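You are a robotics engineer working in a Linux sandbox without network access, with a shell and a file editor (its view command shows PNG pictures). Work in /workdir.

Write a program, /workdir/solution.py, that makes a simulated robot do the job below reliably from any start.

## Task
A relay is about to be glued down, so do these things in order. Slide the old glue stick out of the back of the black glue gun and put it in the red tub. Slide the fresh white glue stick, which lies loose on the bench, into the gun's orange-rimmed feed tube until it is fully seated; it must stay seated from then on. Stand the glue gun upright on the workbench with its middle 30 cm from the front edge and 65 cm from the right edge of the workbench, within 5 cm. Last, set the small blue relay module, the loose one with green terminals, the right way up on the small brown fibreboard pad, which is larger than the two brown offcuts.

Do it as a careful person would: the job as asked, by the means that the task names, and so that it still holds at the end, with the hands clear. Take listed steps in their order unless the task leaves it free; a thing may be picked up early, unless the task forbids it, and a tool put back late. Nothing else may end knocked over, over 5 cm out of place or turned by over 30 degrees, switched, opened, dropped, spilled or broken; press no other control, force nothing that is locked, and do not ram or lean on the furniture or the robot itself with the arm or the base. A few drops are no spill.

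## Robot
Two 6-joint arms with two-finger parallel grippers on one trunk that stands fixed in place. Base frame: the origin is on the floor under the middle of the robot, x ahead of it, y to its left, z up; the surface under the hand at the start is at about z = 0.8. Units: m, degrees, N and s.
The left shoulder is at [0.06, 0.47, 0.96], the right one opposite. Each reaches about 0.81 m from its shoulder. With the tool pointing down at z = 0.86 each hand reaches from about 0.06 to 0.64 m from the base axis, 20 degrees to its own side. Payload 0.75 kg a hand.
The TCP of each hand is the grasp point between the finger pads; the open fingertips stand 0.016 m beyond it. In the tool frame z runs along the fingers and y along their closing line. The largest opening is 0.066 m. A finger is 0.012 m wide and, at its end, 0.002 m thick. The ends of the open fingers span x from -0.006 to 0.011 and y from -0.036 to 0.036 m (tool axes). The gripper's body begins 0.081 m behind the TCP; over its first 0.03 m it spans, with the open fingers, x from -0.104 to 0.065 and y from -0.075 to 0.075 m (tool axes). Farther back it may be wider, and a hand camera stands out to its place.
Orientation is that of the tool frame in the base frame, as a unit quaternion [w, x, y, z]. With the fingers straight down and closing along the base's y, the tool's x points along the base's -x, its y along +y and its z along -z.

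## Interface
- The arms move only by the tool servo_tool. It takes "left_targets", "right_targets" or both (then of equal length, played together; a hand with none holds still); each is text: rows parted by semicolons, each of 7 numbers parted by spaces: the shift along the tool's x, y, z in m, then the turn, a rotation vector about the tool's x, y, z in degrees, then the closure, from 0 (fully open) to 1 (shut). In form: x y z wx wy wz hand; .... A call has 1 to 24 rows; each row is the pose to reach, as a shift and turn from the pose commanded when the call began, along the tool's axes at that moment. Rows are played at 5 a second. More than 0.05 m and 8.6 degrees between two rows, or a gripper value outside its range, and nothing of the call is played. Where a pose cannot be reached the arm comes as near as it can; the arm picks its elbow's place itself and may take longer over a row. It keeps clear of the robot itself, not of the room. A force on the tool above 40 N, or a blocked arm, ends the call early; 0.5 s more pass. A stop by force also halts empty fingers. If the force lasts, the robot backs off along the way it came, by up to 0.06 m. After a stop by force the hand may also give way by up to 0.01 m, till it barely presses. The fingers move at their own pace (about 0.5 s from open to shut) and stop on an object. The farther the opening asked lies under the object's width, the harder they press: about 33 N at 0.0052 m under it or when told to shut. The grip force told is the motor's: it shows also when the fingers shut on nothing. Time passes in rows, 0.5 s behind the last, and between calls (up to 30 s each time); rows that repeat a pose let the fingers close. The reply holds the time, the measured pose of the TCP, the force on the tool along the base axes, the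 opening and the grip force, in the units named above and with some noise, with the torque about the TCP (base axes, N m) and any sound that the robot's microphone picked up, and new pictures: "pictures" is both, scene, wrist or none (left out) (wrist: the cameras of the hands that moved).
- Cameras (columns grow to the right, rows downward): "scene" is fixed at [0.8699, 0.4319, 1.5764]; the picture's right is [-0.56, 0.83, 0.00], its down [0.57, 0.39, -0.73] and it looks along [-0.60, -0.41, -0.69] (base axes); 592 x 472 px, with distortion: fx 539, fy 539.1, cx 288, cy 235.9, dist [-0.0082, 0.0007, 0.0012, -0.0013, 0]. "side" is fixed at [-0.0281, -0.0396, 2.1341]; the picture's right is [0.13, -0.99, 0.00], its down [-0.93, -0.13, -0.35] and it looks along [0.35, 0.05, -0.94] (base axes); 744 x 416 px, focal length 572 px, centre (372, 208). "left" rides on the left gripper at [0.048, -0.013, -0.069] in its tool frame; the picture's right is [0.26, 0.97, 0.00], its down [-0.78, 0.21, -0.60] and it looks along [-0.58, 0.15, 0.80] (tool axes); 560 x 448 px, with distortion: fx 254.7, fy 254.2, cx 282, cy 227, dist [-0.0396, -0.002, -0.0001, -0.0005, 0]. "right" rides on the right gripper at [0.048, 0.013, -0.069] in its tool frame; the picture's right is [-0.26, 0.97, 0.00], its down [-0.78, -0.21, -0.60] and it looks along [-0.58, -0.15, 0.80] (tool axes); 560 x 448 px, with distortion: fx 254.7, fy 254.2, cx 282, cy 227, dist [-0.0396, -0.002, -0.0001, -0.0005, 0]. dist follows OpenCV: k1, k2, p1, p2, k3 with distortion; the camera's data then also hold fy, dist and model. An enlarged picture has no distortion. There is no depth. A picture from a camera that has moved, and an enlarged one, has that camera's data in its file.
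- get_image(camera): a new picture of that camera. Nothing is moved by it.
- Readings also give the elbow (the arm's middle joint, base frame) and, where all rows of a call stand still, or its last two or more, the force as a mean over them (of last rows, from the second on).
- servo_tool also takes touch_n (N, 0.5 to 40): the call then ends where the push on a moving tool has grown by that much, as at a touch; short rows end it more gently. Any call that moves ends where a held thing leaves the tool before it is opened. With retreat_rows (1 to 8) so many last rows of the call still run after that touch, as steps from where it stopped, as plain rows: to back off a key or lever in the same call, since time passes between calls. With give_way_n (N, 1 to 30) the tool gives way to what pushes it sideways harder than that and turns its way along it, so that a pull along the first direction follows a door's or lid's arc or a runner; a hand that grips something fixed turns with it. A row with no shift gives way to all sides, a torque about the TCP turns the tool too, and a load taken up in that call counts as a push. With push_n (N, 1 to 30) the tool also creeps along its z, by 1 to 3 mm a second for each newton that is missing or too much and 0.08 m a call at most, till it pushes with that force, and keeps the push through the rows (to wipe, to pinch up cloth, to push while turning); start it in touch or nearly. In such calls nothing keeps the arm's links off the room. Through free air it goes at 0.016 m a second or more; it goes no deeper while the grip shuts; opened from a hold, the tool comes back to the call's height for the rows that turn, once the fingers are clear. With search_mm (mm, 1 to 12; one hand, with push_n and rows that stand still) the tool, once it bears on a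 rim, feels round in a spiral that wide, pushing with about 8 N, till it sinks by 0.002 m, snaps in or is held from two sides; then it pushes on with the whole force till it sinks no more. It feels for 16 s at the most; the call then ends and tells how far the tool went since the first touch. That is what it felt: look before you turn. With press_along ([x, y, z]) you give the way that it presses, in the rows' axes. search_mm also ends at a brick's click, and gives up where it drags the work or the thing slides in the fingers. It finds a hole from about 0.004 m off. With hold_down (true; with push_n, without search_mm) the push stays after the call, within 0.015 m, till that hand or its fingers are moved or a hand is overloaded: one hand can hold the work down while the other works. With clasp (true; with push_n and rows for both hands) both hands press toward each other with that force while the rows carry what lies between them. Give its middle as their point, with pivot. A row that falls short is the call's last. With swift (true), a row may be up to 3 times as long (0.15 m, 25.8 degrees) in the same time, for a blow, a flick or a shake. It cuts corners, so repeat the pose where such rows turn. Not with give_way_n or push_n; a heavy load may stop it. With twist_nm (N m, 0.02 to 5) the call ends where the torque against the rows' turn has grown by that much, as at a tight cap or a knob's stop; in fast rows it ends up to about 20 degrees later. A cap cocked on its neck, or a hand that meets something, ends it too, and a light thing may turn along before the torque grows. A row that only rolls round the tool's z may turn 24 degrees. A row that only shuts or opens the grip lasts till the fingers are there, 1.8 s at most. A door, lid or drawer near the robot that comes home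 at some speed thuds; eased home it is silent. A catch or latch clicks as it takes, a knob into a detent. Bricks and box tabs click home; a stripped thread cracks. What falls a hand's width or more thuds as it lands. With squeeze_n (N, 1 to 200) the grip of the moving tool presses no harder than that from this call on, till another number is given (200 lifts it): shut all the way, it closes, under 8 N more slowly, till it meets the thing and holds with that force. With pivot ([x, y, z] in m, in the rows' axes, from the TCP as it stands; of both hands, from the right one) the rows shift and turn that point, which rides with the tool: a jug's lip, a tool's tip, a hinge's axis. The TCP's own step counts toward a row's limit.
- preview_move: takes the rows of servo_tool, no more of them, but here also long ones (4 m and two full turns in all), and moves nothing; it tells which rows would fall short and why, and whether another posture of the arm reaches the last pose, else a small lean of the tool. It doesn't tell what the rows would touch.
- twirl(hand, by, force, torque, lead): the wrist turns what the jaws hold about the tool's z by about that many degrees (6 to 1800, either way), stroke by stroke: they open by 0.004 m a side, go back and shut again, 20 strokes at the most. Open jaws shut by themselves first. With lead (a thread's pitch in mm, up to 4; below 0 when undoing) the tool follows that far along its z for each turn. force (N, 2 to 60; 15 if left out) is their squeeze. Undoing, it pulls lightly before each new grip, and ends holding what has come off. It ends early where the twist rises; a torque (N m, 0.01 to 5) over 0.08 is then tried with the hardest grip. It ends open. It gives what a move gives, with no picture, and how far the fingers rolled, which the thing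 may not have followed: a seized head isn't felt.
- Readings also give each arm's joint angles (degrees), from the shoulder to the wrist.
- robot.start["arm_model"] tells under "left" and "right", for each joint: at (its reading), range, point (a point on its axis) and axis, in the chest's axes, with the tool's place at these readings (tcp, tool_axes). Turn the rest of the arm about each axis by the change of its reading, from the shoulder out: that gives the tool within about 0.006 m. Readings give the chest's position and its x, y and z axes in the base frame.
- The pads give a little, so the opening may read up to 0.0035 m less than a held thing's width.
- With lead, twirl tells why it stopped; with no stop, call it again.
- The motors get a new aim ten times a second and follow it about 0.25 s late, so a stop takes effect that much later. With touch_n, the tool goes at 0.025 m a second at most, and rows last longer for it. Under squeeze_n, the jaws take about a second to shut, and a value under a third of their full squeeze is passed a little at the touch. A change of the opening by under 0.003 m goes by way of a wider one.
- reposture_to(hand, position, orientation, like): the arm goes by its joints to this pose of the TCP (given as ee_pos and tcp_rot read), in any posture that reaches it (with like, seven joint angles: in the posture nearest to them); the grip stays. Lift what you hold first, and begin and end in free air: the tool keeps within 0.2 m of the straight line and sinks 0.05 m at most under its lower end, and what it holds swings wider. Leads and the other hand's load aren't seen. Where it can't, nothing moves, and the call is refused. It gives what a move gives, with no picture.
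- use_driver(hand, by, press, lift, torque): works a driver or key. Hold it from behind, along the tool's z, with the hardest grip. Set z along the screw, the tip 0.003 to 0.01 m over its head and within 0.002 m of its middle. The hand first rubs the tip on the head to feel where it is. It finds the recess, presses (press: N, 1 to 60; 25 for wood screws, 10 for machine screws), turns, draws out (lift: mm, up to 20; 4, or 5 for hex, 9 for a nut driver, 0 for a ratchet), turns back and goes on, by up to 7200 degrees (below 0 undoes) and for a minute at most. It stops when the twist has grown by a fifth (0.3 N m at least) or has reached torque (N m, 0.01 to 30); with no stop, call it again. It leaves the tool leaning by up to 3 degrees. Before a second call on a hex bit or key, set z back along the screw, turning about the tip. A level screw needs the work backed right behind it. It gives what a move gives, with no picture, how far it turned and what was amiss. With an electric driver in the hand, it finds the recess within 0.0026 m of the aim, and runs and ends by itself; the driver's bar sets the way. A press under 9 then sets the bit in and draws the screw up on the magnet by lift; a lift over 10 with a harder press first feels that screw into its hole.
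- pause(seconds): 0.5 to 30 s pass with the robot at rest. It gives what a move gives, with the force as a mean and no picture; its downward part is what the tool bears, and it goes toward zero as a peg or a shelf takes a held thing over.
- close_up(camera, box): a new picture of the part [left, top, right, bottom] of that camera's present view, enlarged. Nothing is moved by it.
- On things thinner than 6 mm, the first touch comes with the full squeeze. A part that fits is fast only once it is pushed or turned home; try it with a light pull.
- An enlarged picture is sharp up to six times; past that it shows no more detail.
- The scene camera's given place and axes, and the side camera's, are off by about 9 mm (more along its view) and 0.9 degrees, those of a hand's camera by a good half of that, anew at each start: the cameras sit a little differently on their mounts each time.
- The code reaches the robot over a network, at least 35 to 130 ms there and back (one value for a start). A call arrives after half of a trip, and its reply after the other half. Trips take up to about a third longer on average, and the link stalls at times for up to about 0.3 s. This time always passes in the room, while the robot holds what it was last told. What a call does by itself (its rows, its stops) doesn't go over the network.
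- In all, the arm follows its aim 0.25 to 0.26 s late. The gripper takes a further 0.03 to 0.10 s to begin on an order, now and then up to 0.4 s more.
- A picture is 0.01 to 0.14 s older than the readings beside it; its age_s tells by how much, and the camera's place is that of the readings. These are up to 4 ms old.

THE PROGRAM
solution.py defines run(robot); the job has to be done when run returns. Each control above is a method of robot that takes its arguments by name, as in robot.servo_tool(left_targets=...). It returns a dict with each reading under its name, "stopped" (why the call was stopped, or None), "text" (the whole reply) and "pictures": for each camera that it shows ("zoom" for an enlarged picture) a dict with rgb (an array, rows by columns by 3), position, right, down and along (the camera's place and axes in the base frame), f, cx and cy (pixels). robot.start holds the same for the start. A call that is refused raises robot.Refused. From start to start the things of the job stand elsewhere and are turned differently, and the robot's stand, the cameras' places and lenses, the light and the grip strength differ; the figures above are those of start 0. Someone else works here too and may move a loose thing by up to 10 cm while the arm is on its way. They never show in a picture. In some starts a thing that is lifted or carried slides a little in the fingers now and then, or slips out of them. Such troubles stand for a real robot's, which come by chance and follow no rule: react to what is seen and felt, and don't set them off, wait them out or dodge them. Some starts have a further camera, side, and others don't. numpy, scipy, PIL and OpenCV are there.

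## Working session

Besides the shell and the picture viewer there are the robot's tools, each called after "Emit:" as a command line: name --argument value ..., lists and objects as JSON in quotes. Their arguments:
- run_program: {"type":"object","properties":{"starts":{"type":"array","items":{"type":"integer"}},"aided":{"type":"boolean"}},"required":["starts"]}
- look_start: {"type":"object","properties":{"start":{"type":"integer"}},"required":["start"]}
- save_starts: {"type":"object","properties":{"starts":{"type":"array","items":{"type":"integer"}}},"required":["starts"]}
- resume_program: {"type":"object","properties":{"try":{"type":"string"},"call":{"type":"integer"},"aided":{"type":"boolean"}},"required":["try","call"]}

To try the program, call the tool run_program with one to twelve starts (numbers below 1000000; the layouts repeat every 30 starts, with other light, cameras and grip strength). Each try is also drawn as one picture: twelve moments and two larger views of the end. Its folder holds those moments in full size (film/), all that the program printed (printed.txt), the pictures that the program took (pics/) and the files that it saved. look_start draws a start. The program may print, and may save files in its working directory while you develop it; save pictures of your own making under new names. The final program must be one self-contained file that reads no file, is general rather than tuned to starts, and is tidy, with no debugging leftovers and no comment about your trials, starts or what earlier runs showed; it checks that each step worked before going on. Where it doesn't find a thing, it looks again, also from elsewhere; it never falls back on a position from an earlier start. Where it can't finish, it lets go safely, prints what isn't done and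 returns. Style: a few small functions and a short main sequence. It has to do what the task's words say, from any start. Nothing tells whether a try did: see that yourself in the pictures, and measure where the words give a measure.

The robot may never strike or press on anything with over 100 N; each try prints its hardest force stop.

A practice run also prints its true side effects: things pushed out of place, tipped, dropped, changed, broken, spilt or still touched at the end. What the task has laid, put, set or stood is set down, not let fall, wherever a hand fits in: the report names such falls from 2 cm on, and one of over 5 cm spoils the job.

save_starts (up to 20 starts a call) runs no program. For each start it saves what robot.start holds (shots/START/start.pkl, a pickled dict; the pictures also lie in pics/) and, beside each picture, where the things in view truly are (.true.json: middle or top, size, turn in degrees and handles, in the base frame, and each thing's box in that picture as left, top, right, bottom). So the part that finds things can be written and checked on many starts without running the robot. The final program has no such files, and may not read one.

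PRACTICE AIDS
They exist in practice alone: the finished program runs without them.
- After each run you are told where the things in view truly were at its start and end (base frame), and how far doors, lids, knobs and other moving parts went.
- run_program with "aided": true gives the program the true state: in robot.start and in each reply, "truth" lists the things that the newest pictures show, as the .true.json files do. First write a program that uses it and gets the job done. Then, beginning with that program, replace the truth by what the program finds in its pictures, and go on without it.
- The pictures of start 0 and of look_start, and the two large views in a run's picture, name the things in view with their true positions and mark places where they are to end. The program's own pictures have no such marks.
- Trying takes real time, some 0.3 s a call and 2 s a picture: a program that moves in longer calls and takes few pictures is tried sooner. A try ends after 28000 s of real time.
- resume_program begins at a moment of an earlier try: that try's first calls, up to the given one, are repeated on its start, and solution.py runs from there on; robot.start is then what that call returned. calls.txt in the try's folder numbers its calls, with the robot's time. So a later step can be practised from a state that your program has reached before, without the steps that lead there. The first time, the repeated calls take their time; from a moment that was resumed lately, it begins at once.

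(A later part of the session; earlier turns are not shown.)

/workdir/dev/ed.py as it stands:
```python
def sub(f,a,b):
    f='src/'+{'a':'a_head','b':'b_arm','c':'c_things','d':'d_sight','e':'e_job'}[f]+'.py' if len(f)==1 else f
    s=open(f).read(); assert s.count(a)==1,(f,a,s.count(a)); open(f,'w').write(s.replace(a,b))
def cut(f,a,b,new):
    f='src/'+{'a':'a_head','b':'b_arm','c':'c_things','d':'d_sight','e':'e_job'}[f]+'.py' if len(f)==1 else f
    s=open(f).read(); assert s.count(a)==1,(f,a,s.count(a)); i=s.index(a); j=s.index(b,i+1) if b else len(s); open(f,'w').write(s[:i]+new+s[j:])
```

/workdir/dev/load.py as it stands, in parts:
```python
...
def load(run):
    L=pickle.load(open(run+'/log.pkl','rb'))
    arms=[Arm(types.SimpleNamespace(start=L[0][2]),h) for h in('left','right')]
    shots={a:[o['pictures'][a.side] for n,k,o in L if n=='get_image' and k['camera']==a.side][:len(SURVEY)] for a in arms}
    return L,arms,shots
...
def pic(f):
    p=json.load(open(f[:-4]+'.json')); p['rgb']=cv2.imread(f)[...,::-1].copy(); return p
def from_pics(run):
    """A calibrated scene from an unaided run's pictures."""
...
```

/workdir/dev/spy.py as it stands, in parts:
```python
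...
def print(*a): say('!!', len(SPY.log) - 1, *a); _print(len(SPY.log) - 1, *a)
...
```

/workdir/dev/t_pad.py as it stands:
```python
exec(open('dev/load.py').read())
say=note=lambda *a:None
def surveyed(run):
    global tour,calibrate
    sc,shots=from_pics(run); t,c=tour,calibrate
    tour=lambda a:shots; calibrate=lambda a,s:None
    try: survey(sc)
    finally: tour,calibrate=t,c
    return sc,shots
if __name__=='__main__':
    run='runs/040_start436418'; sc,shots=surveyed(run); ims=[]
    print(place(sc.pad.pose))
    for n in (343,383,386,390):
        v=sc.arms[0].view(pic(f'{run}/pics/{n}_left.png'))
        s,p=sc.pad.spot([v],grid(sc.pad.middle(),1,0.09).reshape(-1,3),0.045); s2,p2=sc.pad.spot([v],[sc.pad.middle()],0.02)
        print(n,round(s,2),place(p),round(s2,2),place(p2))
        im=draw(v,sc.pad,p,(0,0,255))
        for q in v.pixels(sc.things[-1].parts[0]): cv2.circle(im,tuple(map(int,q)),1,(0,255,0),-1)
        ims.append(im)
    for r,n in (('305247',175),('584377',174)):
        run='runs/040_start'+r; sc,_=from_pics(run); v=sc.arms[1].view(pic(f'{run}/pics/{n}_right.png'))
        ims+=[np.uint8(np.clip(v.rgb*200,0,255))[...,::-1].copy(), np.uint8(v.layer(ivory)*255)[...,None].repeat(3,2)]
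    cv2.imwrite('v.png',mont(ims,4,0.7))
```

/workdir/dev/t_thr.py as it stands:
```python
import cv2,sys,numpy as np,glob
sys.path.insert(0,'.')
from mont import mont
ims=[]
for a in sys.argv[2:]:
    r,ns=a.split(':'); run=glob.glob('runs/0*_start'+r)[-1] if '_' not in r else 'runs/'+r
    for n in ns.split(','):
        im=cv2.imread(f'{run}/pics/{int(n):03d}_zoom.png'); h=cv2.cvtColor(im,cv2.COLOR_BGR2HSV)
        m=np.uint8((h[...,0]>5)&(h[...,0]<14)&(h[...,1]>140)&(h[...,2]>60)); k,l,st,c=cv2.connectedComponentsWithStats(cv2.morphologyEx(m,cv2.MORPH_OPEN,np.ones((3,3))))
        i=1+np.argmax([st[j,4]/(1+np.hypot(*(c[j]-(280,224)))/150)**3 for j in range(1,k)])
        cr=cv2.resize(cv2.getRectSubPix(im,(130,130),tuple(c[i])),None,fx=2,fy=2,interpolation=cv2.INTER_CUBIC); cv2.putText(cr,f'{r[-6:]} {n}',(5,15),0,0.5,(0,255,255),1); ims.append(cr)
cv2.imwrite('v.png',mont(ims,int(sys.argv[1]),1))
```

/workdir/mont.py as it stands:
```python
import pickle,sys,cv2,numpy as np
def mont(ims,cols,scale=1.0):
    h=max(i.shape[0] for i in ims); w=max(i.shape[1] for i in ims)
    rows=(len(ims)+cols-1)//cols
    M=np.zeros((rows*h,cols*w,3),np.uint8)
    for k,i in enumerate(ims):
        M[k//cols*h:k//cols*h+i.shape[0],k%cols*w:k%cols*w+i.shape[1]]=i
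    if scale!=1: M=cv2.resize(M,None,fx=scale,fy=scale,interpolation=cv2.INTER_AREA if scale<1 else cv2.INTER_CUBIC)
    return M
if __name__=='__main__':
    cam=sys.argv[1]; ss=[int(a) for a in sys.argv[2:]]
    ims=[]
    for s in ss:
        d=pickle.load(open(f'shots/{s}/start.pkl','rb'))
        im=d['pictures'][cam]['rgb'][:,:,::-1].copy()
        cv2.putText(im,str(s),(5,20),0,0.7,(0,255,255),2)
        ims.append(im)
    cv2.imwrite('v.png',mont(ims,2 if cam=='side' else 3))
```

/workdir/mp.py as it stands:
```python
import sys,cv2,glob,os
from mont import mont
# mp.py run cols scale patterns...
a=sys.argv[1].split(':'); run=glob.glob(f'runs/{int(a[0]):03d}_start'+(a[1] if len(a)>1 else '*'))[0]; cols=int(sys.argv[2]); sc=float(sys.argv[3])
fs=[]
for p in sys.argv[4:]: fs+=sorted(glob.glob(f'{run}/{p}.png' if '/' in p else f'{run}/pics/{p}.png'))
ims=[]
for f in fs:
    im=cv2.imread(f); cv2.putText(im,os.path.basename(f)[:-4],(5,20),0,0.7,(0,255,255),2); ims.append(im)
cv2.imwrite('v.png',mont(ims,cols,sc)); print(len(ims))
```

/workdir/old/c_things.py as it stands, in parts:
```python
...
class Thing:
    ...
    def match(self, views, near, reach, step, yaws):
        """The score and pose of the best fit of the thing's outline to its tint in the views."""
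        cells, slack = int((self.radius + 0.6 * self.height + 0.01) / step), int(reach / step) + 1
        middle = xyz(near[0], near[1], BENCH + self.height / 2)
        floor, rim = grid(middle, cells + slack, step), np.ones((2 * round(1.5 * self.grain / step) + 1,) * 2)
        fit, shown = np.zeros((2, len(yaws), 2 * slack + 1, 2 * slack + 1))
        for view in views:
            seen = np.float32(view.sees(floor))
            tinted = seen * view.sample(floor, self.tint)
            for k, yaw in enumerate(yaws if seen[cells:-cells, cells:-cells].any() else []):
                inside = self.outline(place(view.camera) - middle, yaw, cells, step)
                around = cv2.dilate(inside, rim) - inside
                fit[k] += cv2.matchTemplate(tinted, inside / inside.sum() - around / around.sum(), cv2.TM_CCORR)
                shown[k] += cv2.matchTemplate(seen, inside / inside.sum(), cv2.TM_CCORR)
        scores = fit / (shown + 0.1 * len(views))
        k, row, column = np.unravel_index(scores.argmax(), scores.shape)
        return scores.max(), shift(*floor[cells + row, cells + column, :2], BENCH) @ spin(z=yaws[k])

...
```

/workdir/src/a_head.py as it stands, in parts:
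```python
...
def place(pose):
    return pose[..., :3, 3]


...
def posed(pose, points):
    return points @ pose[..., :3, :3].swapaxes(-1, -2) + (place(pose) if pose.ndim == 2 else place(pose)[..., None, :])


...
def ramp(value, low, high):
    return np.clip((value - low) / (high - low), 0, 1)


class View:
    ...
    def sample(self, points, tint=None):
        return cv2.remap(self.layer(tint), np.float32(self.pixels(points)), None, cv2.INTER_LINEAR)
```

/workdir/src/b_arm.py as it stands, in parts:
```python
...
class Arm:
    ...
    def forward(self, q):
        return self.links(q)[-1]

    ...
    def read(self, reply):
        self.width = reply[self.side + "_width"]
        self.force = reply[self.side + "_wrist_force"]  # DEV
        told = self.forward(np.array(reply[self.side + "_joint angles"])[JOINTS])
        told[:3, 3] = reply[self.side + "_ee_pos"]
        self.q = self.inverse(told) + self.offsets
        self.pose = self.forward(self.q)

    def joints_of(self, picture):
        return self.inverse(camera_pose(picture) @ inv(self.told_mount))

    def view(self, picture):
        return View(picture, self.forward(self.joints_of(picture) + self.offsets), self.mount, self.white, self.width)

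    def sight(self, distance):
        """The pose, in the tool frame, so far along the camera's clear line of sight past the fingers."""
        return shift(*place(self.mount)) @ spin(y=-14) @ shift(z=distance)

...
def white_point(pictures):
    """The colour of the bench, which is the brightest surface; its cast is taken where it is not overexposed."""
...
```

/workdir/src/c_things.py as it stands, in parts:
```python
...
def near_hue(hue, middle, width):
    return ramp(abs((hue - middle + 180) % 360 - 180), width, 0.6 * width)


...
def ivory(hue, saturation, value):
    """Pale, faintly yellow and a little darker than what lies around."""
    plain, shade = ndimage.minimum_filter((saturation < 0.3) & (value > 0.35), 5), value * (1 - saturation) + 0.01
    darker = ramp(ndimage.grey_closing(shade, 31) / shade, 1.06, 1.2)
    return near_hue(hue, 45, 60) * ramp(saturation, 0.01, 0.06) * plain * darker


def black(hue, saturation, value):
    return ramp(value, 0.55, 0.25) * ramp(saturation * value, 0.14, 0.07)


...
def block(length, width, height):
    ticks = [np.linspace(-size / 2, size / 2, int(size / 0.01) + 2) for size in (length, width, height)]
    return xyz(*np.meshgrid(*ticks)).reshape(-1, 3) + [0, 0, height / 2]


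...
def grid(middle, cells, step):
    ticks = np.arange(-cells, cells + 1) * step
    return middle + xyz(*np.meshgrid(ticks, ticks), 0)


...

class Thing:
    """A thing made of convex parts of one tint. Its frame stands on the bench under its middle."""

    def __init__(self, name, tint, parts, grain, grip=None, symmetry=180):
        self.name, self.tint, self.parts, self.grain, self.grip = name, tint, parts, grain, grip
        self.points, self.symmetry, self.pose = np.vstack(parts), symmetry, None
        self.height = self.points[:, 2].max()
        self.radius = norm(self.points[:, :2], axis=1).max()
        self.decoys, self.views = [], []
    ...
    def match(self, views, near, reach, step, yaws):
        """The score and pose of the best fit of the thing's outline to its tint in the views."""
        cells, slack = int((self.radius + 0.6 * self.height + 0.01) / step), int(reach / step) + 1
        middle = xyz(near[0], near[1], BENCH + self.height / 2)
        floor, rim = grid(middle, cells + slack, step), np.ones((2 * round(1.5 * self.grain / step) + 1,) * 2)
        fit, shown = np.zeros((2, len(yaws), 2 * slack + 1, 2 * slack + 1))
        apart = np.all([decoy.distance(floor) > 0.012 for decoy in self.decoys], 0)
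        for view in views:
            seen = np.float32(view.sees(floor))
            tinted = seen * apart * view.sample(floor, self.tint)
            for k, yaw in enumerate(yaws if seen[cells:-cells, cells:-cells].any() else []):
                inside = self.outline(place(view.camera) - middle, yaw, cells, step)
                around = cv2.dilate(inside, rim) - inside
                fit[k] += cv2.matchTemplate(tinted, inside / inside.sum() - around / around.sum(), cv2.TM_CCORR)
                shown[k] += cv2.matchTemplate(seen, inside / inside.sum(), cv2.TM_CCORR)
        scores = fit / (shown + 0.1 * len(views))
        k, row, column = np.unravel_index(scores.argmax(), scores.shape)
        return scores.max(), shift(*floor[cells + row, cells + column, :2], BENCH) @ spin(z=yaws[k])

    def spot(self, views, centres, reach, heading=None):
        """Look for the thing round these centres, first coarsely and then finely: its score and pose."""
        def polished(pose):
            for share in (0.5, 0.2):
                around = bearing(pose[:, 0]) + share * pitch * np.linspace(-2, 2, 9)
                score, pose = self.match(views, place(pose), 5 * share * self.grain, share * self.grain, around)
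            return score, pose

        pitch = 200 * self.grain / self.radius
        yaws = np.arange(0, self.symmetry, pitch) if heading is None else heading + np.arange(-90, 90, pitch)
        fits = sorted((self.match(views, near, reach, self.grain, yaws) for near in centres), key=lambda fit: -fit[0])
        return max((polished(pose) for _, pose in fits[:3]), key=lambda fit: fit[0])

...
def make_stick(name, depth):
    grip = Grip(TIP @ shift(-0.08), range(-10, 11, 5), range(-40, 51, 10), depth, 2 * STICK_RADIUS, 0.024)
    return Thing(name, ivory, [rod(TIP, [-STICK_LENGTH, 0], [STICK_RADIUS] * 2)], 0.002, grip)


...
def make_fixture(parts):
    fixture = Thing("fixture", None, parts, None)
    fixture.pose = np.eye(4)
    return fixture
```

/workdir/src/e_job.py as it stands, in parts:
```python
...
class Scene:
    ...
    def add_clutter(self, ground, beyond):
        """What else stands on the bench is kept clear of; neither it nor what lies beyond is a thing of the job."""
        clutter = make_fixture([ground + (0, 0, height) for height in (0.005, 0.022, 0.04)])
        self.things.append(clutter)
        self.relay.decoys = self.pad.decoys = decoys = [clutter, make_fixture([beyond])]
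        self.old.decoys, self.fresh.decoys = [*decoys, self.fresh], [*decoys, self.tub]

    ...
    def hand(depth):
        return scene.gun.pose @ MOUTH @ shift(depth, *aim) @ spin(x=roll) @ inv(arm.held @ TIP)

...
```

View /workdir/v.png

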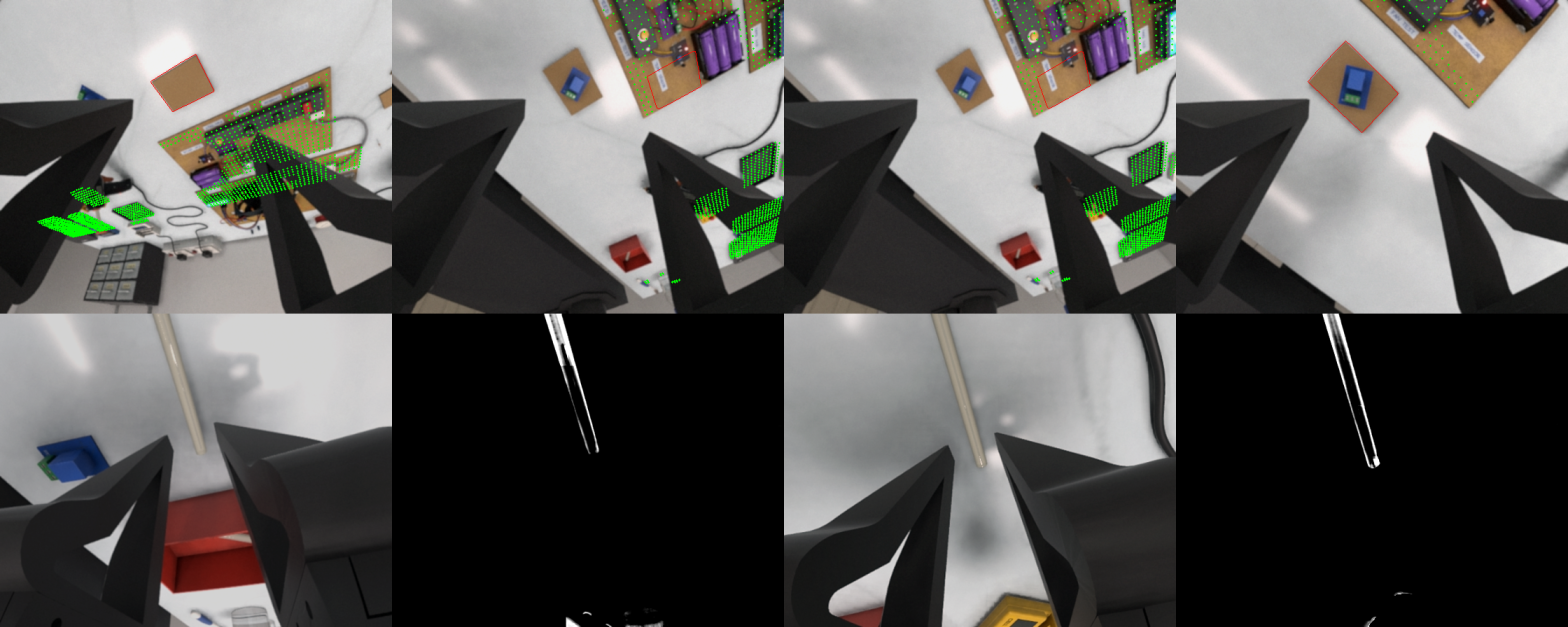

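```bash
cd /workdir && grep -A6 '^def ivory' final_v3.py; for f in dev/t_expo4.py dev/t_expo5.py dev/t_expo6.py; do echo "-- $f"; cat $f; done; ls runs/*/log.pkl | wc -l; nproc; free -g | head -2
```

```text
def ivory(hue, saturation, value):
    plain = ndimage.minimum_filter((saturation < 0.3) & (value > 0.35), 5)
    return near_hue(hue, 45, 60) * ramp(saturation, 0.01, 0.11) * plain


def black(hue, saturation, value):
    return ramp(value, 0.55, 0.25) * ramp(saturation * value, 0.14, 0.07)
-- dev/t_expo4.py
# collect close views of the loose fresh stick at its starting place
exec(open('dev/load.py').read())
say=note=lambda *a:None
D=[]
for run in sorted(glob.glob('runs/023*')+glob.glob('runs/024*')+glob.glob('runs/028*')+glob.glob('runs/036*')):
    sc,shots=from_pics(run); n=run.split('start')[1]
    t=[t for f in glob.glob(f'shots/{n}/pics/*.true.json') for t in json.load(open(f))['things'] if t['name']=='hot glue stick' and t['centre'][2]<0.82][0]
    c=np.array(t['centre'])
    fs=[f for f in sorted(glob.glob(run+'/pics/*.png')) if not os.path.basename(f).startswith('000') and 'zoom' not in f][14:]
    for f in fs:
        a=sc.arms['right' in f]; p=pic(f); v=a.view(p); ax=v.hand@a.sight(0); l=posed(inv(ax),c)
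        if norm(l[:2])<0.02 and l[2]>0.27:
            D.append((n,f,p,v.hand,a.mount,[dict(rgb=s['rgb'][::2,::2].copy()) for s in shots[a]],c,t['yaw'])); break
pickle.dump(D,open('/tmp/sticks.pkl','wb')); print(len(D))
-- dev/t_expo5.py
exec(open('dev/load.py').read())
D=pickle.load(open('/tmp/sticks.pkl','rb')); th=make_stick('s',0.01); ims=[]
for level in (None,110,250,270,290):
    R=[]
    for n,f,p,hand,mount,shots,c,yaw in D:
        g=1 if level is None else level/white_point(shots).mean(); G=lambda p:dict(p,rgb=np.uint8(np.clip(p['rgb']*g,0,255)))
        v=View(G(p),hand,mount,white_point([G(s) for s in shots]),0.066)
        s,q=th.spot([v],[c],0.02,yaw); R.append(s)
        if level is None:
            im=cv2.resize(np.hstack([np.uint8(np.clip(v.sample(grid(c,70,0.001))*200,0,255))[...,::-1],cv2.cvtColor(np.uint8(255*v.sample(grid(c,70,0.001),ivory)),cv2.COLOR_GRAY2BGR)]),None,fx=1.4,fy=1.4); cv2.putText(im,f'{n} {s:.2f}',(5,15),0,0.5,(0,0,255),1); ims.append((s,im))
    print(level,np.percentile(R,[0,5,10,25,50,100]))
ims.sort(key=lambda x:x[0]); cv2.imwrite('v.png',mont([i for _,i in ims[:12]],4,1))
-- dev/t_expo6.py
exec(open('dev/load.py').read())
say=note=lambda *a:None
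R=[]
for run in sorted(glob.glob('runs/023*')+glob.glob('runs/024*')+glob.glob('runs/028*')+glob.glob('runs/036*'))[int(sys.argv[1])::2]:
    sc,shots=from_pics(run); n=run.split('start')[1]; th=sc.fresh
    c=np.array([t for f in glob.glob(f'shots/{n}/pics/*.true.json') for t in json.load(open(f))['things'] if t['name']=='hot glue stick' and t['centre'][2]<0.82][0]['centre'])
    for a in sc.arms: a.white=white_point(shots[a])
    views=[a.view(p) for a in sc.arms for p in shots[a]]
    s,p=th.spot(views,[c],0.02); d=make_stick('d',0); d.pose=p; th.decoys=[d]
    s2,p2=th.spot(views,TILES,0.1); print(n,f'{s:.2f} false {s2:.2f}',(place(p2)-sc.truth['glue gun']['centre'])[:2],end=' | ',flush=True)
72
2
               total        used        free      shared  buff/cache   available
Mem:               3           0           3           0           0           3
```

```bash
cd /workdir && cat > dev/t_set.py <<'E'
# collect the far, near and at-hand views of the loose fresh stick at its starting place, with the surveyed scene
exec(open('dev/t_pad.py').read().split("if __name__")[0])
os.makedirs('sets',exist_ok=True)
for run in sorted(sum([glob.glob(f'runs/{r}*') for r in sys.argv[2:]],[]))[int(sys.argv[1])::2]:
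    n=run.split('start')[1]
    try: sc,shots=surveyed(run)
    except Exception as e: print(n,'survey',repr(e)); continue
    t=[t for f in glob.glob(f'shots/{n}/pics/*.true.json') for t in json.load(open(f))['things'] if t['name']=='hot glue stick' and t['centre'][2]<0.82][0]
    c=np.array(t['centre']); got=[]
    fs=[f for f in sorted(glob.glob(run+'/pics/*.png')) if not os.path.basename(f).startswith('000') and 'zoom' not in f][14:]
    for i,f in enumerate(fs):
        a=sc.arms['right' in f]; p=pic(f); v=a.view(p); l=posed(inv(v.hand@a.sight(0)),c)
        if norm(l[:2])<0.02 and 0.17<l[2]<0.23: got=fs[i-1:i+2]; break
    pickle.dump(dict(run=run,n=n,c=c,yaw=t['yaw'],files=got,poses={k:getattr(sc,k).pose for k in('gun','tub','relay','pad','fresh')},ground=sc.things[-1].parts[0]-(0,0,0.005),beyond=sc.pad.decoys[1].points,top=sc.top,goal=sc.goal),open(f'sets/{n}.pkl','wb'))
    print(n,len(got),round(norm(place(sc.fresh.pose)-c)*1000),end=' | ',flush=True)
E
time (python dev/t_set.py 0 023 024 028 036 040 & python dev/t_set.py 1 023 024 028 036 040; wait)
```

```text
108 3 7 | 107 3 5 | 110 3 6 | 109 3 9 | 112 3 5 | 111 3 6 | 113 3 6 | 114 survey AttributeError("'types.SimpleNamespace' object has no attribute 'servo_tool'")
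116 3 4 | 115 3 7 | 10027 3 7 | 118 3 11 | 12009 3 6 | 11018 3 5 | 14021 3 8 | 13030 3 5 | 4021 3 5 | 3000 3 4 | 6003 3 6 | 5012 3 4 | 8015 3 7 | 7024 3 5 | 105002 3 4 | 9006 3 7 | 129004 3 5 | 117008 3 6 | 153025 3 6 | 141019 3 11 | 33013 3 4 | 21012 3 7 | 57015 3 6 | 45014 3 5 | 81027 3 5 | 69016 3 8 | 200024 3 5 | 93029 3 10 | 215568 3 6 | 207796 3 8 | 231114 3 6 | 223341 3 8 | 246638 3 4 | 238885 3 8 | 262171 3 5 | 254410 3 5 | 277715 3 8 | 269943 3 5 | 285500 3 6 | 301762 3 5 | 305247 3 5 | 
Still running in the background as job /tmp/bash_jobs.1000/5ab34e66ccc6 (pid 10030).
```

```bash
cd /workdir && tail -c 300 /tmp/bash_jobs.1000/5ab34e66ccc6/stdout; echo; cat > dev/t_iv.py <<'E'
exec(open('dev/load.py').read())
S=[pickle.load(open(f,'rb')) for f in sorted(glob.glob('sets/*.pkl'))]
def plainness(s,v): return ndimage.minimum_filter((s<0.3)&(v>0.35),5)
def A(h,s,v): return near_hue(h,45,60)*ramp(s,0.01,0.11)*plainness(s,v)
B=ivory
def mkC(lo,hi):
    def C(h,s,v):
        y=s*np.cos(np.radians(h-50)); return ramp(y-ndimage.grey_opening(y,31),lo,hi)*plainness(s,v)
    return C
def mkE(lo,hi):
    def E(h,s,v):
        y=s*np.cos(np.radians(h-50)); return ramp(np.minimum(y-ndimage.grey_opening(y,31),y+0.01),lo,hi)*plainness(s,v)
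    return E
def D(h,s,v): return np.maximum(A(h,s,v),B(h,s,v))
T=dict(A=A,B=B,C=mkC(0.02,0.1),D=D,E=mkE(0.02,0.09))
if __name__=='__main__':
  th=make_stick('s',0.01); R={}
  for d in S:
    sc,shots=from_pics(d['run'])
    for level in eval(sys.argv[1]):
        for k,f in enumerate(d['files']):
            if k==1: continue
            a=sc.arms['right' in f]; g=1 if level is None else level/white_point(shots[a]).mean(); G=lambda p:dict(p,rgb=np.uint8(np.clip(p['rgb']*np.float32(g),0,255)))
            a.white=white_point([G(dict(rgb=s['rgb'][::2,::2])) for s in shots[a]]); a.width=0.024 if k==2 else 0.066; v=a.view(G(pic(f)))
            for name,t in T.items():
                th.tint=t; s,_=th.match([v],d['c'],0.008,0.002,d['yaw']+np.arange(-3,4,1.5)); R.setdefault((str(level),k,name),[]).append((round(float(s),2),d['n']))
  for key in sorted(R): r=sorted(R[key]); print(key,r[:4],r[len(r)//10][0],r[len(r)//2][0])
E
(python dev/t_iv.py "[None,110]" > /tmp/o1 & python dev/t_iv.py "[260,290]" > /tmp/o2; wait); cat /tmp/o1 /tmp/o2
```

```text
62171 3 5 | 254410 3 5 | 277715 3 8 | 269943 3 5 | 285500 3 6 | 301762 3 5 | 305247 3 5 | 424541 3 7 | 370729 survey AttributeError("'types.SimpleNamespace' object has no attribute 'servo_tool'")
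430015 3 7 | 436418 3 5 | 463020 3 4 | 463664 3 6 | 505910 3 6 | 511816 3 8 | 584377 3 8 | 737303 3 6 | 
('110', 0, 'A') [(0.08, '57015'), (0.15, '215568'), (0.28, '107'), (0.36, '116')] 0.42 0.62
('110', 0, 'B') [(0.59, '57015'), (0.61, '215568'), (0.67, '238885'), (0.69, '231114')] 0.71 0.76
('110', 0, 'C') [(0.11, '57015'), (0.23, '215568'), (0.27, '107'), (0.36, '116')] 0.4 0.67
('110', 0, 'D') [(0.16, '57015'), (0.31, '215568'), (0.33, '107'), (0.4, '116')] 0.51 0.72
('110', 0, 'E') [(0.13, '57015'), (0.26, '215568'), (0.29, '107'), (0.38, '116')] 0.44 0.68
('110', 2, 'A') [(0.0, '10027'), (0.0, '107'), (0.0, '108'), (0.0, '109')] 0.0 0.64
('110', 2, 'B') [(0.0, '10027'), (0.0, '107'), (0.0, '108'), (0.0, '109')] 0.0 0.5
('110', 2, 'C') [(0.0, '10027'), (0.0, '107'), (0.0, '108'), (0.0, '109')] 0.0 0.69
('110', 2, 'D') [(0.0, '10027'), (0.0, '107'), (0.0, '108'), (0.0, '109')] 0.0 0.69
('110', 2, 'E') [(0.0, '10027'), (0.0, '107'), (0.0, '108'), (0.0, '109')] 0.0 0.68
('None', 0, 'A') [(0.32, '215568'), (0.37, '511816'), (0.47, '69016'), (0.51, '207796')] 0.53 0.64
('None', 0, 'B') [(0.53, '215568'), (0.6, '57015'), (0.64, '238885'), (0.71, '231114')] 0.72 0.76
('None', 0, 'C') [(0.32, '215568'), (0.41, '511816'), (0.52, '3000'), (0.52, '69016')] 0.57 0.67
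('None', 0, 'D') [(0.43, '511816'), (0.53, '215568'), (0.55, '69016'), (0.58, '207796')] 0.62 0.75
('None', 0, 'E') [(0.36, '215568'), (0.44, '511816'), (0.57, '69016'), (0.58, '3000')] 0.61 0.7
('None', 2, 'A') [(0.0, '10027'), (0.0, '107'), (0.0, '108'), (0.0, '109')] 0.0 0.65
('None', 2, 'B') [(0.0, '10027'), (0.0, '107'), (0.0, '108'), (0.0, '109')] 0.0 0.51
('None', 2, 'C') [(0.0, '10027'), (0.0, '107'), (0.0, '108'), (0.0, '109')] 0.0 0.69
('None', 2, 'D') [(0.0, '10027'), (0.0, '107'), (0.0, '108'), (0.0, '109')] 0.0 0.69
('None', 2, 'E') [(0.0, '10027'), (0.0, '107'), (0.0, '108'), (0.0, '109')] 0.0 0.68
('260', 0, 'A') [(0.22, '737303'), (0.24, '113'), (0.25, '141019'), (0.25, '215568')] 0.28 0.35
('260', 0, 'B') [(0.26, '57015'), (0.3, '9006'), (0.31, '116'), (0.31, '45014')] 0.36 0.53
('260', 0, 'C') [(0.22, '57015'), (0.23, '215568'), (0.24, '141019'), (0.25, '113')] 0.27 0.44
('260', 0, 'D') [(0.32, '57015'), (0.37, '116'), (0.37, '215568'), (0.38, '737303')] 0.4 0.54
('260', 0, 'E') [(0.25, '57015'), (0.26, '215568'), (0.26, '737303'), (0.27, '141019')] 0.29 0.43
('260', 2, 'A') [(0.0, '10027'), (0.0, '107'), (0.0, '108'), (0.0, '109')] 0.0 0.46
('260', 2, 'B') [(0.0, '10027'), (0.0, '107'), (0.0, '108'), (0.0, '109')] 0.0 0.39
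('260', 2, 'C') [(0.0, '10027'), (0.0, '107'), (0.0, '108'), (0.0, '109')] 0.0 0.65
('260', 2, 'D') [(0.0, '10027'), (0.0, '107'), (0.0, '108'), (0.0, '109')] 0.0 0.56
('260', 2, 'E') [(0.0, '10027'), (0.0, '107'), (0.0, '108'), (0.0, '109')] 0.0 0.58
('290', 0, 'A') [(0.01, '737303'), (0.05, '57015'), (0.07, '215568'), (0.08, '141019')] 0.09 0.23
('290', 0, 'B') [(0.0, '57015'), (0.01, '215568'), (0.02, '45014'), (0.02, '737303')] 0.03 0.23
('290', 0, 'C') [(0.04, '45014'), (0.04, '57015'), (0.05, '215568'), (0.05, '9006')] 0.09 0.23
('290', 0, 'D') [(0.02, '737303'), (0.05, '57015'), (0.07, '215568'), (0.08, '141019')] 0.09 0.29
('290', 0, 'E') [(0.05, '215568'), (0.05, '45014'), (0.05, '57015'), (0.06, '4021')] 0.06 0.26
('290', 2, 'A') [(0.0, '10027'), (0.0, '107'), (0.0, '108'), (0.0, '109')] 0.0 0.35
('290', 2, 'B') [(0.0, '10027'), (0.0, '107'), (0.0, '108'), (0.0, '109')] 0.0 0.23
('290', 2, 'C') [(0.0, '10027'), (0.0, '107'), (0.0, '108'), (0.0, '109')] 0.0 0.53
('290', 2, 'D') [(0.0, '10027'), (0.0, '107'), (0.0, '108'), (0.0, '109')] 0.0 0.43
('290', 2, 'E') [(0.0, '10027'), (0.0, '107'), (0.0, '108'), (0.0, '109')] 0.0 0.47
```

```bash
cd /workdir && python - <<'E'
s=open('dev/t_iv.py').read()
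s=s.replace("T=dict(A=A,B=B,C=mkC(0.02,0.1),D=D,E=mkE(0.02,0.09))","""def mkF(k,lo,hi,size=31):
    def F(h,s,v):
        y=near_hue(h,45,60)*s; shade=v*(1-y)**k+0.01
        return ramp(y,0.01,0.06)*plainness(s,v)*ramp(ndimage.grey_closing(shade,size)/shade,lo,hi)
    return F
T=dict(A=A,B=B,F3=mkF(3,1.12,1.32),F4=mkF(4,1.15,1.4),F4w=mkF(4,1.15,1.4,45),F6=mkF(6,1.2,1.5,45))""")
s=s.replace("if k==1: continue","if k==1 or k==2 and d['run'][5:8] in ('023','024'): continue")
open('dev/t_iv.py','w').write(s)
E
(python dev/t_iv.py "[None,110]" > /tmp/o1 & python dev/t_iv.py "[260]" > /tmp/o2; wait); cat /tmp/o1 /tmp/o2
```

```text
('110', 0, 'A') [(0.08, '57015'), (0.15, '215568'), (0.28, '107'), (0.36, '116')] 0.42 0.62
('110', 0, 'B') [(0.59, '57015'), (0.61, '215568'), (0.67, '238885'), (0.69, '231114')] 0.71 0.76
('110', 0, 'F3') [(0.39, '57015'), (0.57, '215568'), (0.68, '238885'), (0.69, '116')] 0.71 0.76
('110', 0, 'F4') [(0.33, '57015'), (0.52, '215568'), (0.62, '116'), (0.68, '107')] 0.7 0.76
('110', 0, 'F4w') [(0.33, '57015'), (0.54, '215568'), (0.59, '116'), (0.68, '238885')] 0.7 0.76
('110', 0, 'F6') [(0.3, '57015'), (0.51, '116'), (0.51, '215568'), (0.64, '305247')] 0.68 0.76
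('110', 2, 'A') [(0.59, '215568'), (0.61, '511816'), (0.62, '141019'), (0.62, '231114')] 0.62 0.69
('110', 2, 'B') [(0.3, '305247'), (0.3, '584377'), (0.39, '463020'), (0.49, '81027')] 0.49 0.66
('110', 2, 'F3') [(0.6, '215568'), (0.61, '305247'), (0.62, '81027'), (0.64, '93029')] 0.64 0.72
('110', 2, 'F4') [(0.62, '215568'), (0.66, '511816'), (0.66, '69016'), (0.67, '231114')] 0.67 0.72
('110', 2, 'F4w') [(0.65, '215568'), (0.66, '69016'), (0.67, '231114'), (0.67, '511816')] 0.67 0.74
('110', 2, 'F6') [(0.66, '69016'), (0.67, '231114'), (0.67, '511816'), (0.68, '215568')] 0.68 0.74
('None', 0, 'A') [(0.32, '215568'), (0.37, '511816'), (0.47, '69016'), (0.51, '207796')] 0.53 0.64
('None', 0, 'B') [(0.53, '215568'), (0.6, '57015'), (0.64, '238885'), (0.71, '231114')] 0.72 0.76
('None', 0, 'F3') [(0.54, '215568'), (0.67, '238885'), (0.71, '305247'), (0.72, '231114')] 0.73 0.77
('None', 0, 'F4') [(0.54, '215568'), (0.66, '238885'), (0.71, '305247'), (0.72, '231114')] 0.73 0.77
('None', 0, 'F4w') [(0.54, '215568'), (0.66, '238885'), (0.71, '305247'), (0.72, '231114')] 0.73 0.77
('None', 0, 'F6') [(0.54, '215568'), (0.66, '238885'), (0.71, '305247'), (0.71, '511816')] 0.73 0.77
('None', 2, 'A') [(0.49, '215568'), (0.6, '231114'), (0.61, '511816'), (0.61, '69016')] 0.61 0.69
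('None', 2, 'B') [(0.29, '584377'), (0.3, '305247'), (0.4, '463020'), (0.46, '215568')] 0.46 0.66
('None', 2, 'F3') [(0.56, '215568'), (0.61, '305247'), (0.62, '81027'), (0.63, '93029')] 0.63 0.71
('None', 2, 'F4') [(0.58, '215568'), (0.65, '69016'), (0.66, '231114'), (0.66, '511816')] 0.66 0.73
('None', 2, 'F4w') [(0.59, '215568'), (0.65, '69016'), (0.66, '231114'), (0.66, '511816')] 0.66 0.74
('None', 2, 'F6') [(0.64, '215568'), (0.65, '69016'), (0.66, '231114'), (0.66, '511816')] 0.66 0.74
('260', 0, 'A') [(0.22, '737303'), (0.24, '113'), (0.25, '141019'), (0.25, '215568')] 0.28 0.35
('260', 0, 'B') [(0.26, '57015'), (0.3, '9006'), (0.31, '116'), (0.31, '45014')] 0.36 0.53
('260', 0, 'F3') [(0.33, '57015'), (0.35, '116'), (0.36, '737303'), (0.39, '113')] 0.42 0.56
('260', 0, 'F4') [(0.34, '57015'), (0.35, '116'), (0.36, '737303'), (0.39, '113')] 0.42 0.55
('260', 0, 'F4w') [(0.34, '57015'), (0.35, '116'), (0.36, '737303'), (0.39, '113')] 0.42 0.55
('260', 0, 'F6') [(0.37, '57015'), (0.37, '737303'), (0.38, '116'), (0.41, '113')] 0.44 0.57
('260', 2, 'A') [(0.39, '57015'), (0.41, '436418'), (0.42, '215568'), (0.42, '69016')] 0.42 0.5
('260', 2, 'B') [(0.19, '584377'), (0.21, '305247'), (0.25, '105002'), (0.25, '463020')] 0.25 0.55
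('260', 2, 'F3') [(0.39, '305247'), (0.41, '463020'), (0.46, '93029'), (0.49, '57015')] 0.49 0.63
('260', 2, 'F4') [(0.47, '463020'), (0.49, '93029'), (0.5, '305247'), (0.52, '57015')] 0.52 0.63
('260', 2, 'F4w') [(0.5, '463020'), (0.51, '93029'), (0.54, '215568'), (0.54, '81027')] 0.54 0.64
('260', 2, 'F6') [(0.57, '207796'), (0.59, '69016'), (0.6, '231114'), (0.6, '57015')] 0.6 0.65
```

```bash
cd /workdir && python - <<'E'
exec(open('dev/ed.py').read())
cut('c','def ivory(','def black(','''def ivory(hue, saturation, value):
    """Pale, and yellower or darker than what lies around."""
    plain, yellow = ndimage.minimum_filter((saturation < 0.3) & (value > 0.35), 5), near_hue(hue, 45, 60) * saturation
    shade = value * (1 - yellow) ** 3 + 0.01
    return plain * ramp(yellow, 0.01, 0.06) * ramp(ndimage.grey_closing(shade, 41) / shade, 1.12, 1.32)


''')
sub('c','''            tinted = seen * apart * view.sample(floor, self.tint)
''','''            tinted = seen * view.sample(floor, self.tint)
''')
sub('c','''                fit[k] += cv2.matchTemplate(tinted, inside / inside.sum() - around / around.sum(), cv2.TM_CCORR)
                shown[k] += cv2.matchTemplate(seen, inside / inside.sum(), cv2.TM_CCORR)
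''','''                fit[k] += mean_under(inside, tinted * apart) - mean_under(around, tinted)
                shown[k] += mean_under(inside, seen)
''')
sub('c','''class Thing:''','''def mean_under(mask, layer):
    return cv2.matchTemplate(layer, mask / mask.sum(), cv2.TM_CCORR)


class Thing:''')
sub('c','''        pitch = 200 * self.grain / self.radius
''','''        def merit(fit):
            return fit[0] - (0 if self.pose is None else min(norm(place(fit[1] - self.pose)), 0.15))

        pitch = 200 * self.grain / self.radius
''')
sub('c','''for near in centres), key=lambda fit: -fit[0])
        return max((polished(pose) for _, pose in fits[:3]), key=lambda fit: fit[0])''','''for near in centres), key=merit)
        return max((polished(pose) for _, pose in fits[-3:]), key=merit)''')
sub('c','"""Look for the thing round these centres, first coarsely and then finely: its score and pose."""','"""Look for the thing round these centres, coarsely and then finely, favouring its last place: score and pose."""')
E
cat > dev/t_mar2.py <<'E'
# true and best false scores in every recorded look at the pad, the relay, the tub and the stick
exec(open('dev/load.py').read())
R={}
for f in sorted(glob.glob('sets/*.pkl'))[int(sys.argv[1])::2]:
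    d=pickle.load(open(f,'rb')); sc,shots=from_pics(d['run']); sc.add_clutter(d['ground'],d['beyond'])
    for a in sc.arms: a.white=white_point(shots[a])
    for k,p in d['poses'].items(): getattr(sc,k).pose=p
    fs=[f for f in sorted(glob.glob(d['run']+'/pics/*.png')) if not os.path.basename(f).startswith('000') and 'zoom' not in f][14:]
    def looks(c):
        out=[]
        for f in fs:
            a=sc.arms['right' in f]; p=json.load(open(f[:-4]+'.json')); l=posed(inv(a.forward(a.joints_of(p)+a.offsets)@a.sight(0)),c)
            if norm(l[:2])<0.025 and l[2]>0.27: out.append(f)
        return out
    P=d['poses']; pl=looks(place(P['pad']))
    for name,th,pose,L in [('pad',sc.pad,P['pad'],pl[:1]),('pad+',sc.pad,P['pad'],pl[1:][-3:-2]),('relay+',sc.relay,P['pad'],pl[1:][-2:-1]),('relay',sc.relay,P['relay'],looks(place(P['relay']))[:1]),('tub',sc.tub,P['tub'],looks(place(P['tub'])+(0,0,.02))[:1]),('fresh',sc.fresh,P['fresh'],looks(place(P['fresh']))[:1])]:
        for f in L:
            v=sc.arms['right' in f].view(pic(f)); old=th.pose; th.pose=None
            s,p=th.spot([v],[place(pose)],0.02); keep=th.decoys; th.decoys=[*keep,make_fixture([posed(p,th.points),posed(p,block(*np.ptp(th.points,axis=0)))])]
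            s2,p2=th.spot([v],grid(place(pose),1,0.09).reshape(-1,3),0.045); th.decoys=keep; th.pose=old
            R.setdefault(name,[]).append((round(float(s),2),round(float(s2),2),d['n'],os.path.basename(f)[:-4]))
pickle.dump(R,open(f'/tmp/mar{sys.argv[1]}.pkl','wb'))
E
cat > dev/t_mar3.py <<'E'
import pickle
A,B=[pickle.load(open(f'/tmp/mar{k}.pkl','rb')) for k in (0,1)]
for k in A:
    r=A[k]+B[k]; print(k,len(r),'\n  low',sorted(r)[:3],'\n  false',sorted(r,key=lambda x:-x[1])[:4])
E
time (python dev/t_mar2.py 0 & python dev/t_mar2.py 1; wait); python dev/t_mar3.py
```

```text
pad 53 
  low [(0.76, 0.38, '246638', '188_right'), (0.79, 0.06, '215568', '340_left'), (0.84, 0.0, '511816', '353_left')] 
  false [(0.85, 0.42, '107', '351_left'), (0.76, 0.38, '246638', '188_right'), (0.86, 0.36, '117008', '342_left'), (0.85, 0.36, '7024', '560_left')]
pad+ 52 
  low [(0.53, 0.0, '215568', '404_left'), (0.56, 0.14, '111', '374_left'), (0.57, 0.0, '57015', '340_left')] 
  false [(0.6, 0.43, '33013', '345_left'), (0.59, 0.42, '5012', '446_left'), (0.6, 0.41, '246638', '371_left'), (0.6, 0.4, '117008', '382_left')]
relay+ 53 
  low [(0.7, 0.0, '81027', '395_left'), (0.72, 0.0, '111', '377_left'), (0.73, 0.0, '231114', '366_left')] 
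  false [(0.8, 0.04, '117008', '385_left'), (0.77, 0.04, '436418', '383_left'), (0.83, 0.04, '207796', '377_left'), (0.77, 0.04, '246638', '374_left')]
relay 53 
  low [(0.27, 0.0, '262171', '146_left'), (0.6, 0.0, '436418', '347_left'), (0.62, 0.0, '238885', '303_left')] 
  false [(0.75, 0.01, '9006', '270_left'), (0.84, 0.0, '10027', '371_right'), (0.82, 0.0, '107', '355_right'), (0.83, 0.0, '109', '369_right')]
tub 56 
  low [(0.64, 0.26, '21012', '099_left'), (0.67, 0.01, '223341', '171_right'), (0.8, 0.26, '3000', '153_left')] 
  false [(0.64, 0.26, '21012', '099_left'), (0.8, 0.26, '3000', '153_left'), (0.83, 0.02, '7024', '201_right'), (0.83, 0.02, '8015', '199_right')]
fresh 57 
  low [(0.41, 0.12, '231114', '143_left'), (0.68, 0.04, '215568', '043_right'), (0.69, 0.01, '12009', '046_left')] 
  false [(0.41, 0.12, '231114', '143_left'), (0.76, 0.05, '93029', '166_right'), (0.74, 0.04, '115', '167_right'), (0.79, 0.04, '5012', '167_right')]
real	1m46.716s
user	3m24.984s
sys	0m1.092s
```

```bash
cd /workdir && cat > dev/t_sv.py <<'E'
exec(open('dev/t_pad.py').read().split("if __name__")[0])
find=lambda *a:None
N={'glue gun': 'glue gun', 'fresh stick': 'hot glue stick', 'relay': 'relay module', 'tub': 'spent cell tub', 'pad': 'fibreboard mounting pad'}
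def note(w,th,s):
    c=[t['centre'] for f in glob.glob(f'shots/{n}/pics/*.true.json') for t in json.load(open(f))['things'] if t['name']==N[th.name] and t['centre'][2]<0.88][0]
    print(f'{th.name} {s:.2f} {norm((place(th.pose)-c)[:2])*1000:.0f}mm',end=', ')
for n in sys.argv[1:]:
    print(n,end=': '); surveyed([r for r in glob.glob('runs/*_start'+n) if r[5:8] in '023 024 028 036 040 041 042 043 044 045 046'][0]); print()
E
python dev/t_sv.py 114 370729 215568 436418; for s in 370729 463664; do ls runs/040_start$s/pics | grep png | sed 's/.png//' | tail -n +19 | tr '\n' ' '; echo; done; cat fm.py
```

```text
114: glue gun 0.50 6mm, tub 0.64 5mm, relay 0.53 3mm, pad 0.68 2mm, fresh stick 0.27 3mm, 
370729: glue gun 0.52 10mm, tub 0.61 15mm, relay 0.51 14mm, pad 0.64 6mm, fresh stick 0.22 12mm, 
215568: glue gun 0.51 7mm, tub 0.68 6mm, relay 0.63 4mm, pad 0.68 4mm, fresh stick 0.45 4mm, 
436418: glue gun 0.54 3mm, tub 0.66 4mm, relay 0.60 3mm, pad 0.70 3mm, fresh stick 0.61 2mm, 
042_left 046_left 050_left 053_left 098_left 102_zoom 103_left 105_zoom 106_left 142_left 145_zoom 146_left 148_zoom 149_left 170_right 193_left 196_zoom 197_left 200_zoom 201_left 206_right 209_right 214_left 217_left 220_left 237_zoom 239_zoom 242_zoom 245_zoom 256_zoom 259_zoom 280_zoom 282_zoom 285_zoom 287_zoom 298_zoom 300_zoom 320_zoom 322_zoom 333_left 336_zoom 337_left 340_zoom 341_left 344_left 347_left 350_left 388_right 391_zoom 392_right 394_zoom 395_right 401_left 405_right 409_left 412_left 445_left 448_left 451_left 455_right 458_zoom 459_right 461_zoom 462_right 
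042_left 046_left 050_left 054_left 087_left 091_left 126_left 130_zoom 131_left 133_zoom 134_left 155_right 178_left 181_zoom 182_left 184_zoom 185_left 190_right 193_right 197_left 201_left 204_left 219_zoom 222_zoom 232_zoom 234_zoom 255_zoom 257_zoom 260_zoom 262_zoom 274_zoom 276_zoom 296_zoom 299_zoom 302_zoom 304_zoom 315_zoom 317_zoom 337_zoom 339_zoom 342_zoom 344_zoom 355_zoom 358_zoom 378_zoom 380_zoom 383_zoom 385_zoom 396_zoom 398_zoom 418_zoom 420_zoom 424_zoom 426_zoom 437_zoom 439_zoom 458_zoom 460_zoom 472_left 475_zoom 476_left 478_zoom 479_left 482_left 485_left 489_left 525_left 528_zoom 529_left 531_zoom 532_left 535_left 538_left 541_left 545_left 577_left 580_left 583_left 586_left 589_zoom 590_left 592_zoom 593_left 
import cv2,glob,numpy as np,sys
a=sys.argv[1].split(':'); fs=sorted(glob.glob(f'runs/{int(a[0]):03d}_start{a[1]}/film/*.png'))
ims=[]
for f in fs:
    im=cv2.imread(f); h,w=im.shape[:2]
    c=im[int(h*0.25):,int(w*0.11):int(w*0.75)]
    c=cv2.resize(c,None,fx=440/c.shape[1],fy=440/c.shape[1],interpolation=cv2.INTER_CUBIC); cv2.putText(c,f.split('/')[-1][:-4],(5,20),0,0.7,(0,0,255),2); ims.append(c)
cv2.imwrite('v.png',np.vstack([np.hstack(ims[i:i+4]) for i in (0,4,8)]))
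```

```bash
cd /workdir && python mp.py 40:370729 4 0.55 098_left 102_zoom 105_zoom 106_left 142_left 145_zoom 148_zoom 149_left && cp v.png v1.png && python dev/t_thr.py 5 040_start463664:255,296,337,378,418,257,299,339,380,420 && python -c "
import cv2,numpy as np
a,b=cv2.imread('v1.png'),cv2.imread('v.png'); b=cv2.resize(b,(a.shape[1],b.shape[0]*a.shape[1]//b.shape[1])); cv2.imwrite('v.png',np.vstack([a,b]))"; sed -n 98,132p runs/040_start370729/calls.txt | awk '{printf "%s %s %s|", $1,$2,substr($4,1,5)}'
```

```text
8
98 189.8 servo|99 191.2 servo|100 192.6 servo|101 194.0 servo|102 195.6 servo|103 201.0 servo|104 201.8 repos|105 202.6 repos|106 203.4 repos|107 204.7 servo|108 206.3 servo|109 207.9 servo|110 210.5 servo|111 212.1 servo|112 217.5 servo|113 218.9 servo|114 219.7 repos|115 220.6 repos|116 223.6 servo|117 223.7 get_i|118 225.1 repos|119 228.7 servo|120 228.8 close|121 228.9 get_i|122 233.5 servo|123 233.6 close|124 233.7 get_i|125 240.3 servo|126 241.7 servo|127 242.6 repos|128 247.9 servo|129 249.5 servo|130 251.1 servo|131 254.7 servo|132 256.1 servo|
```

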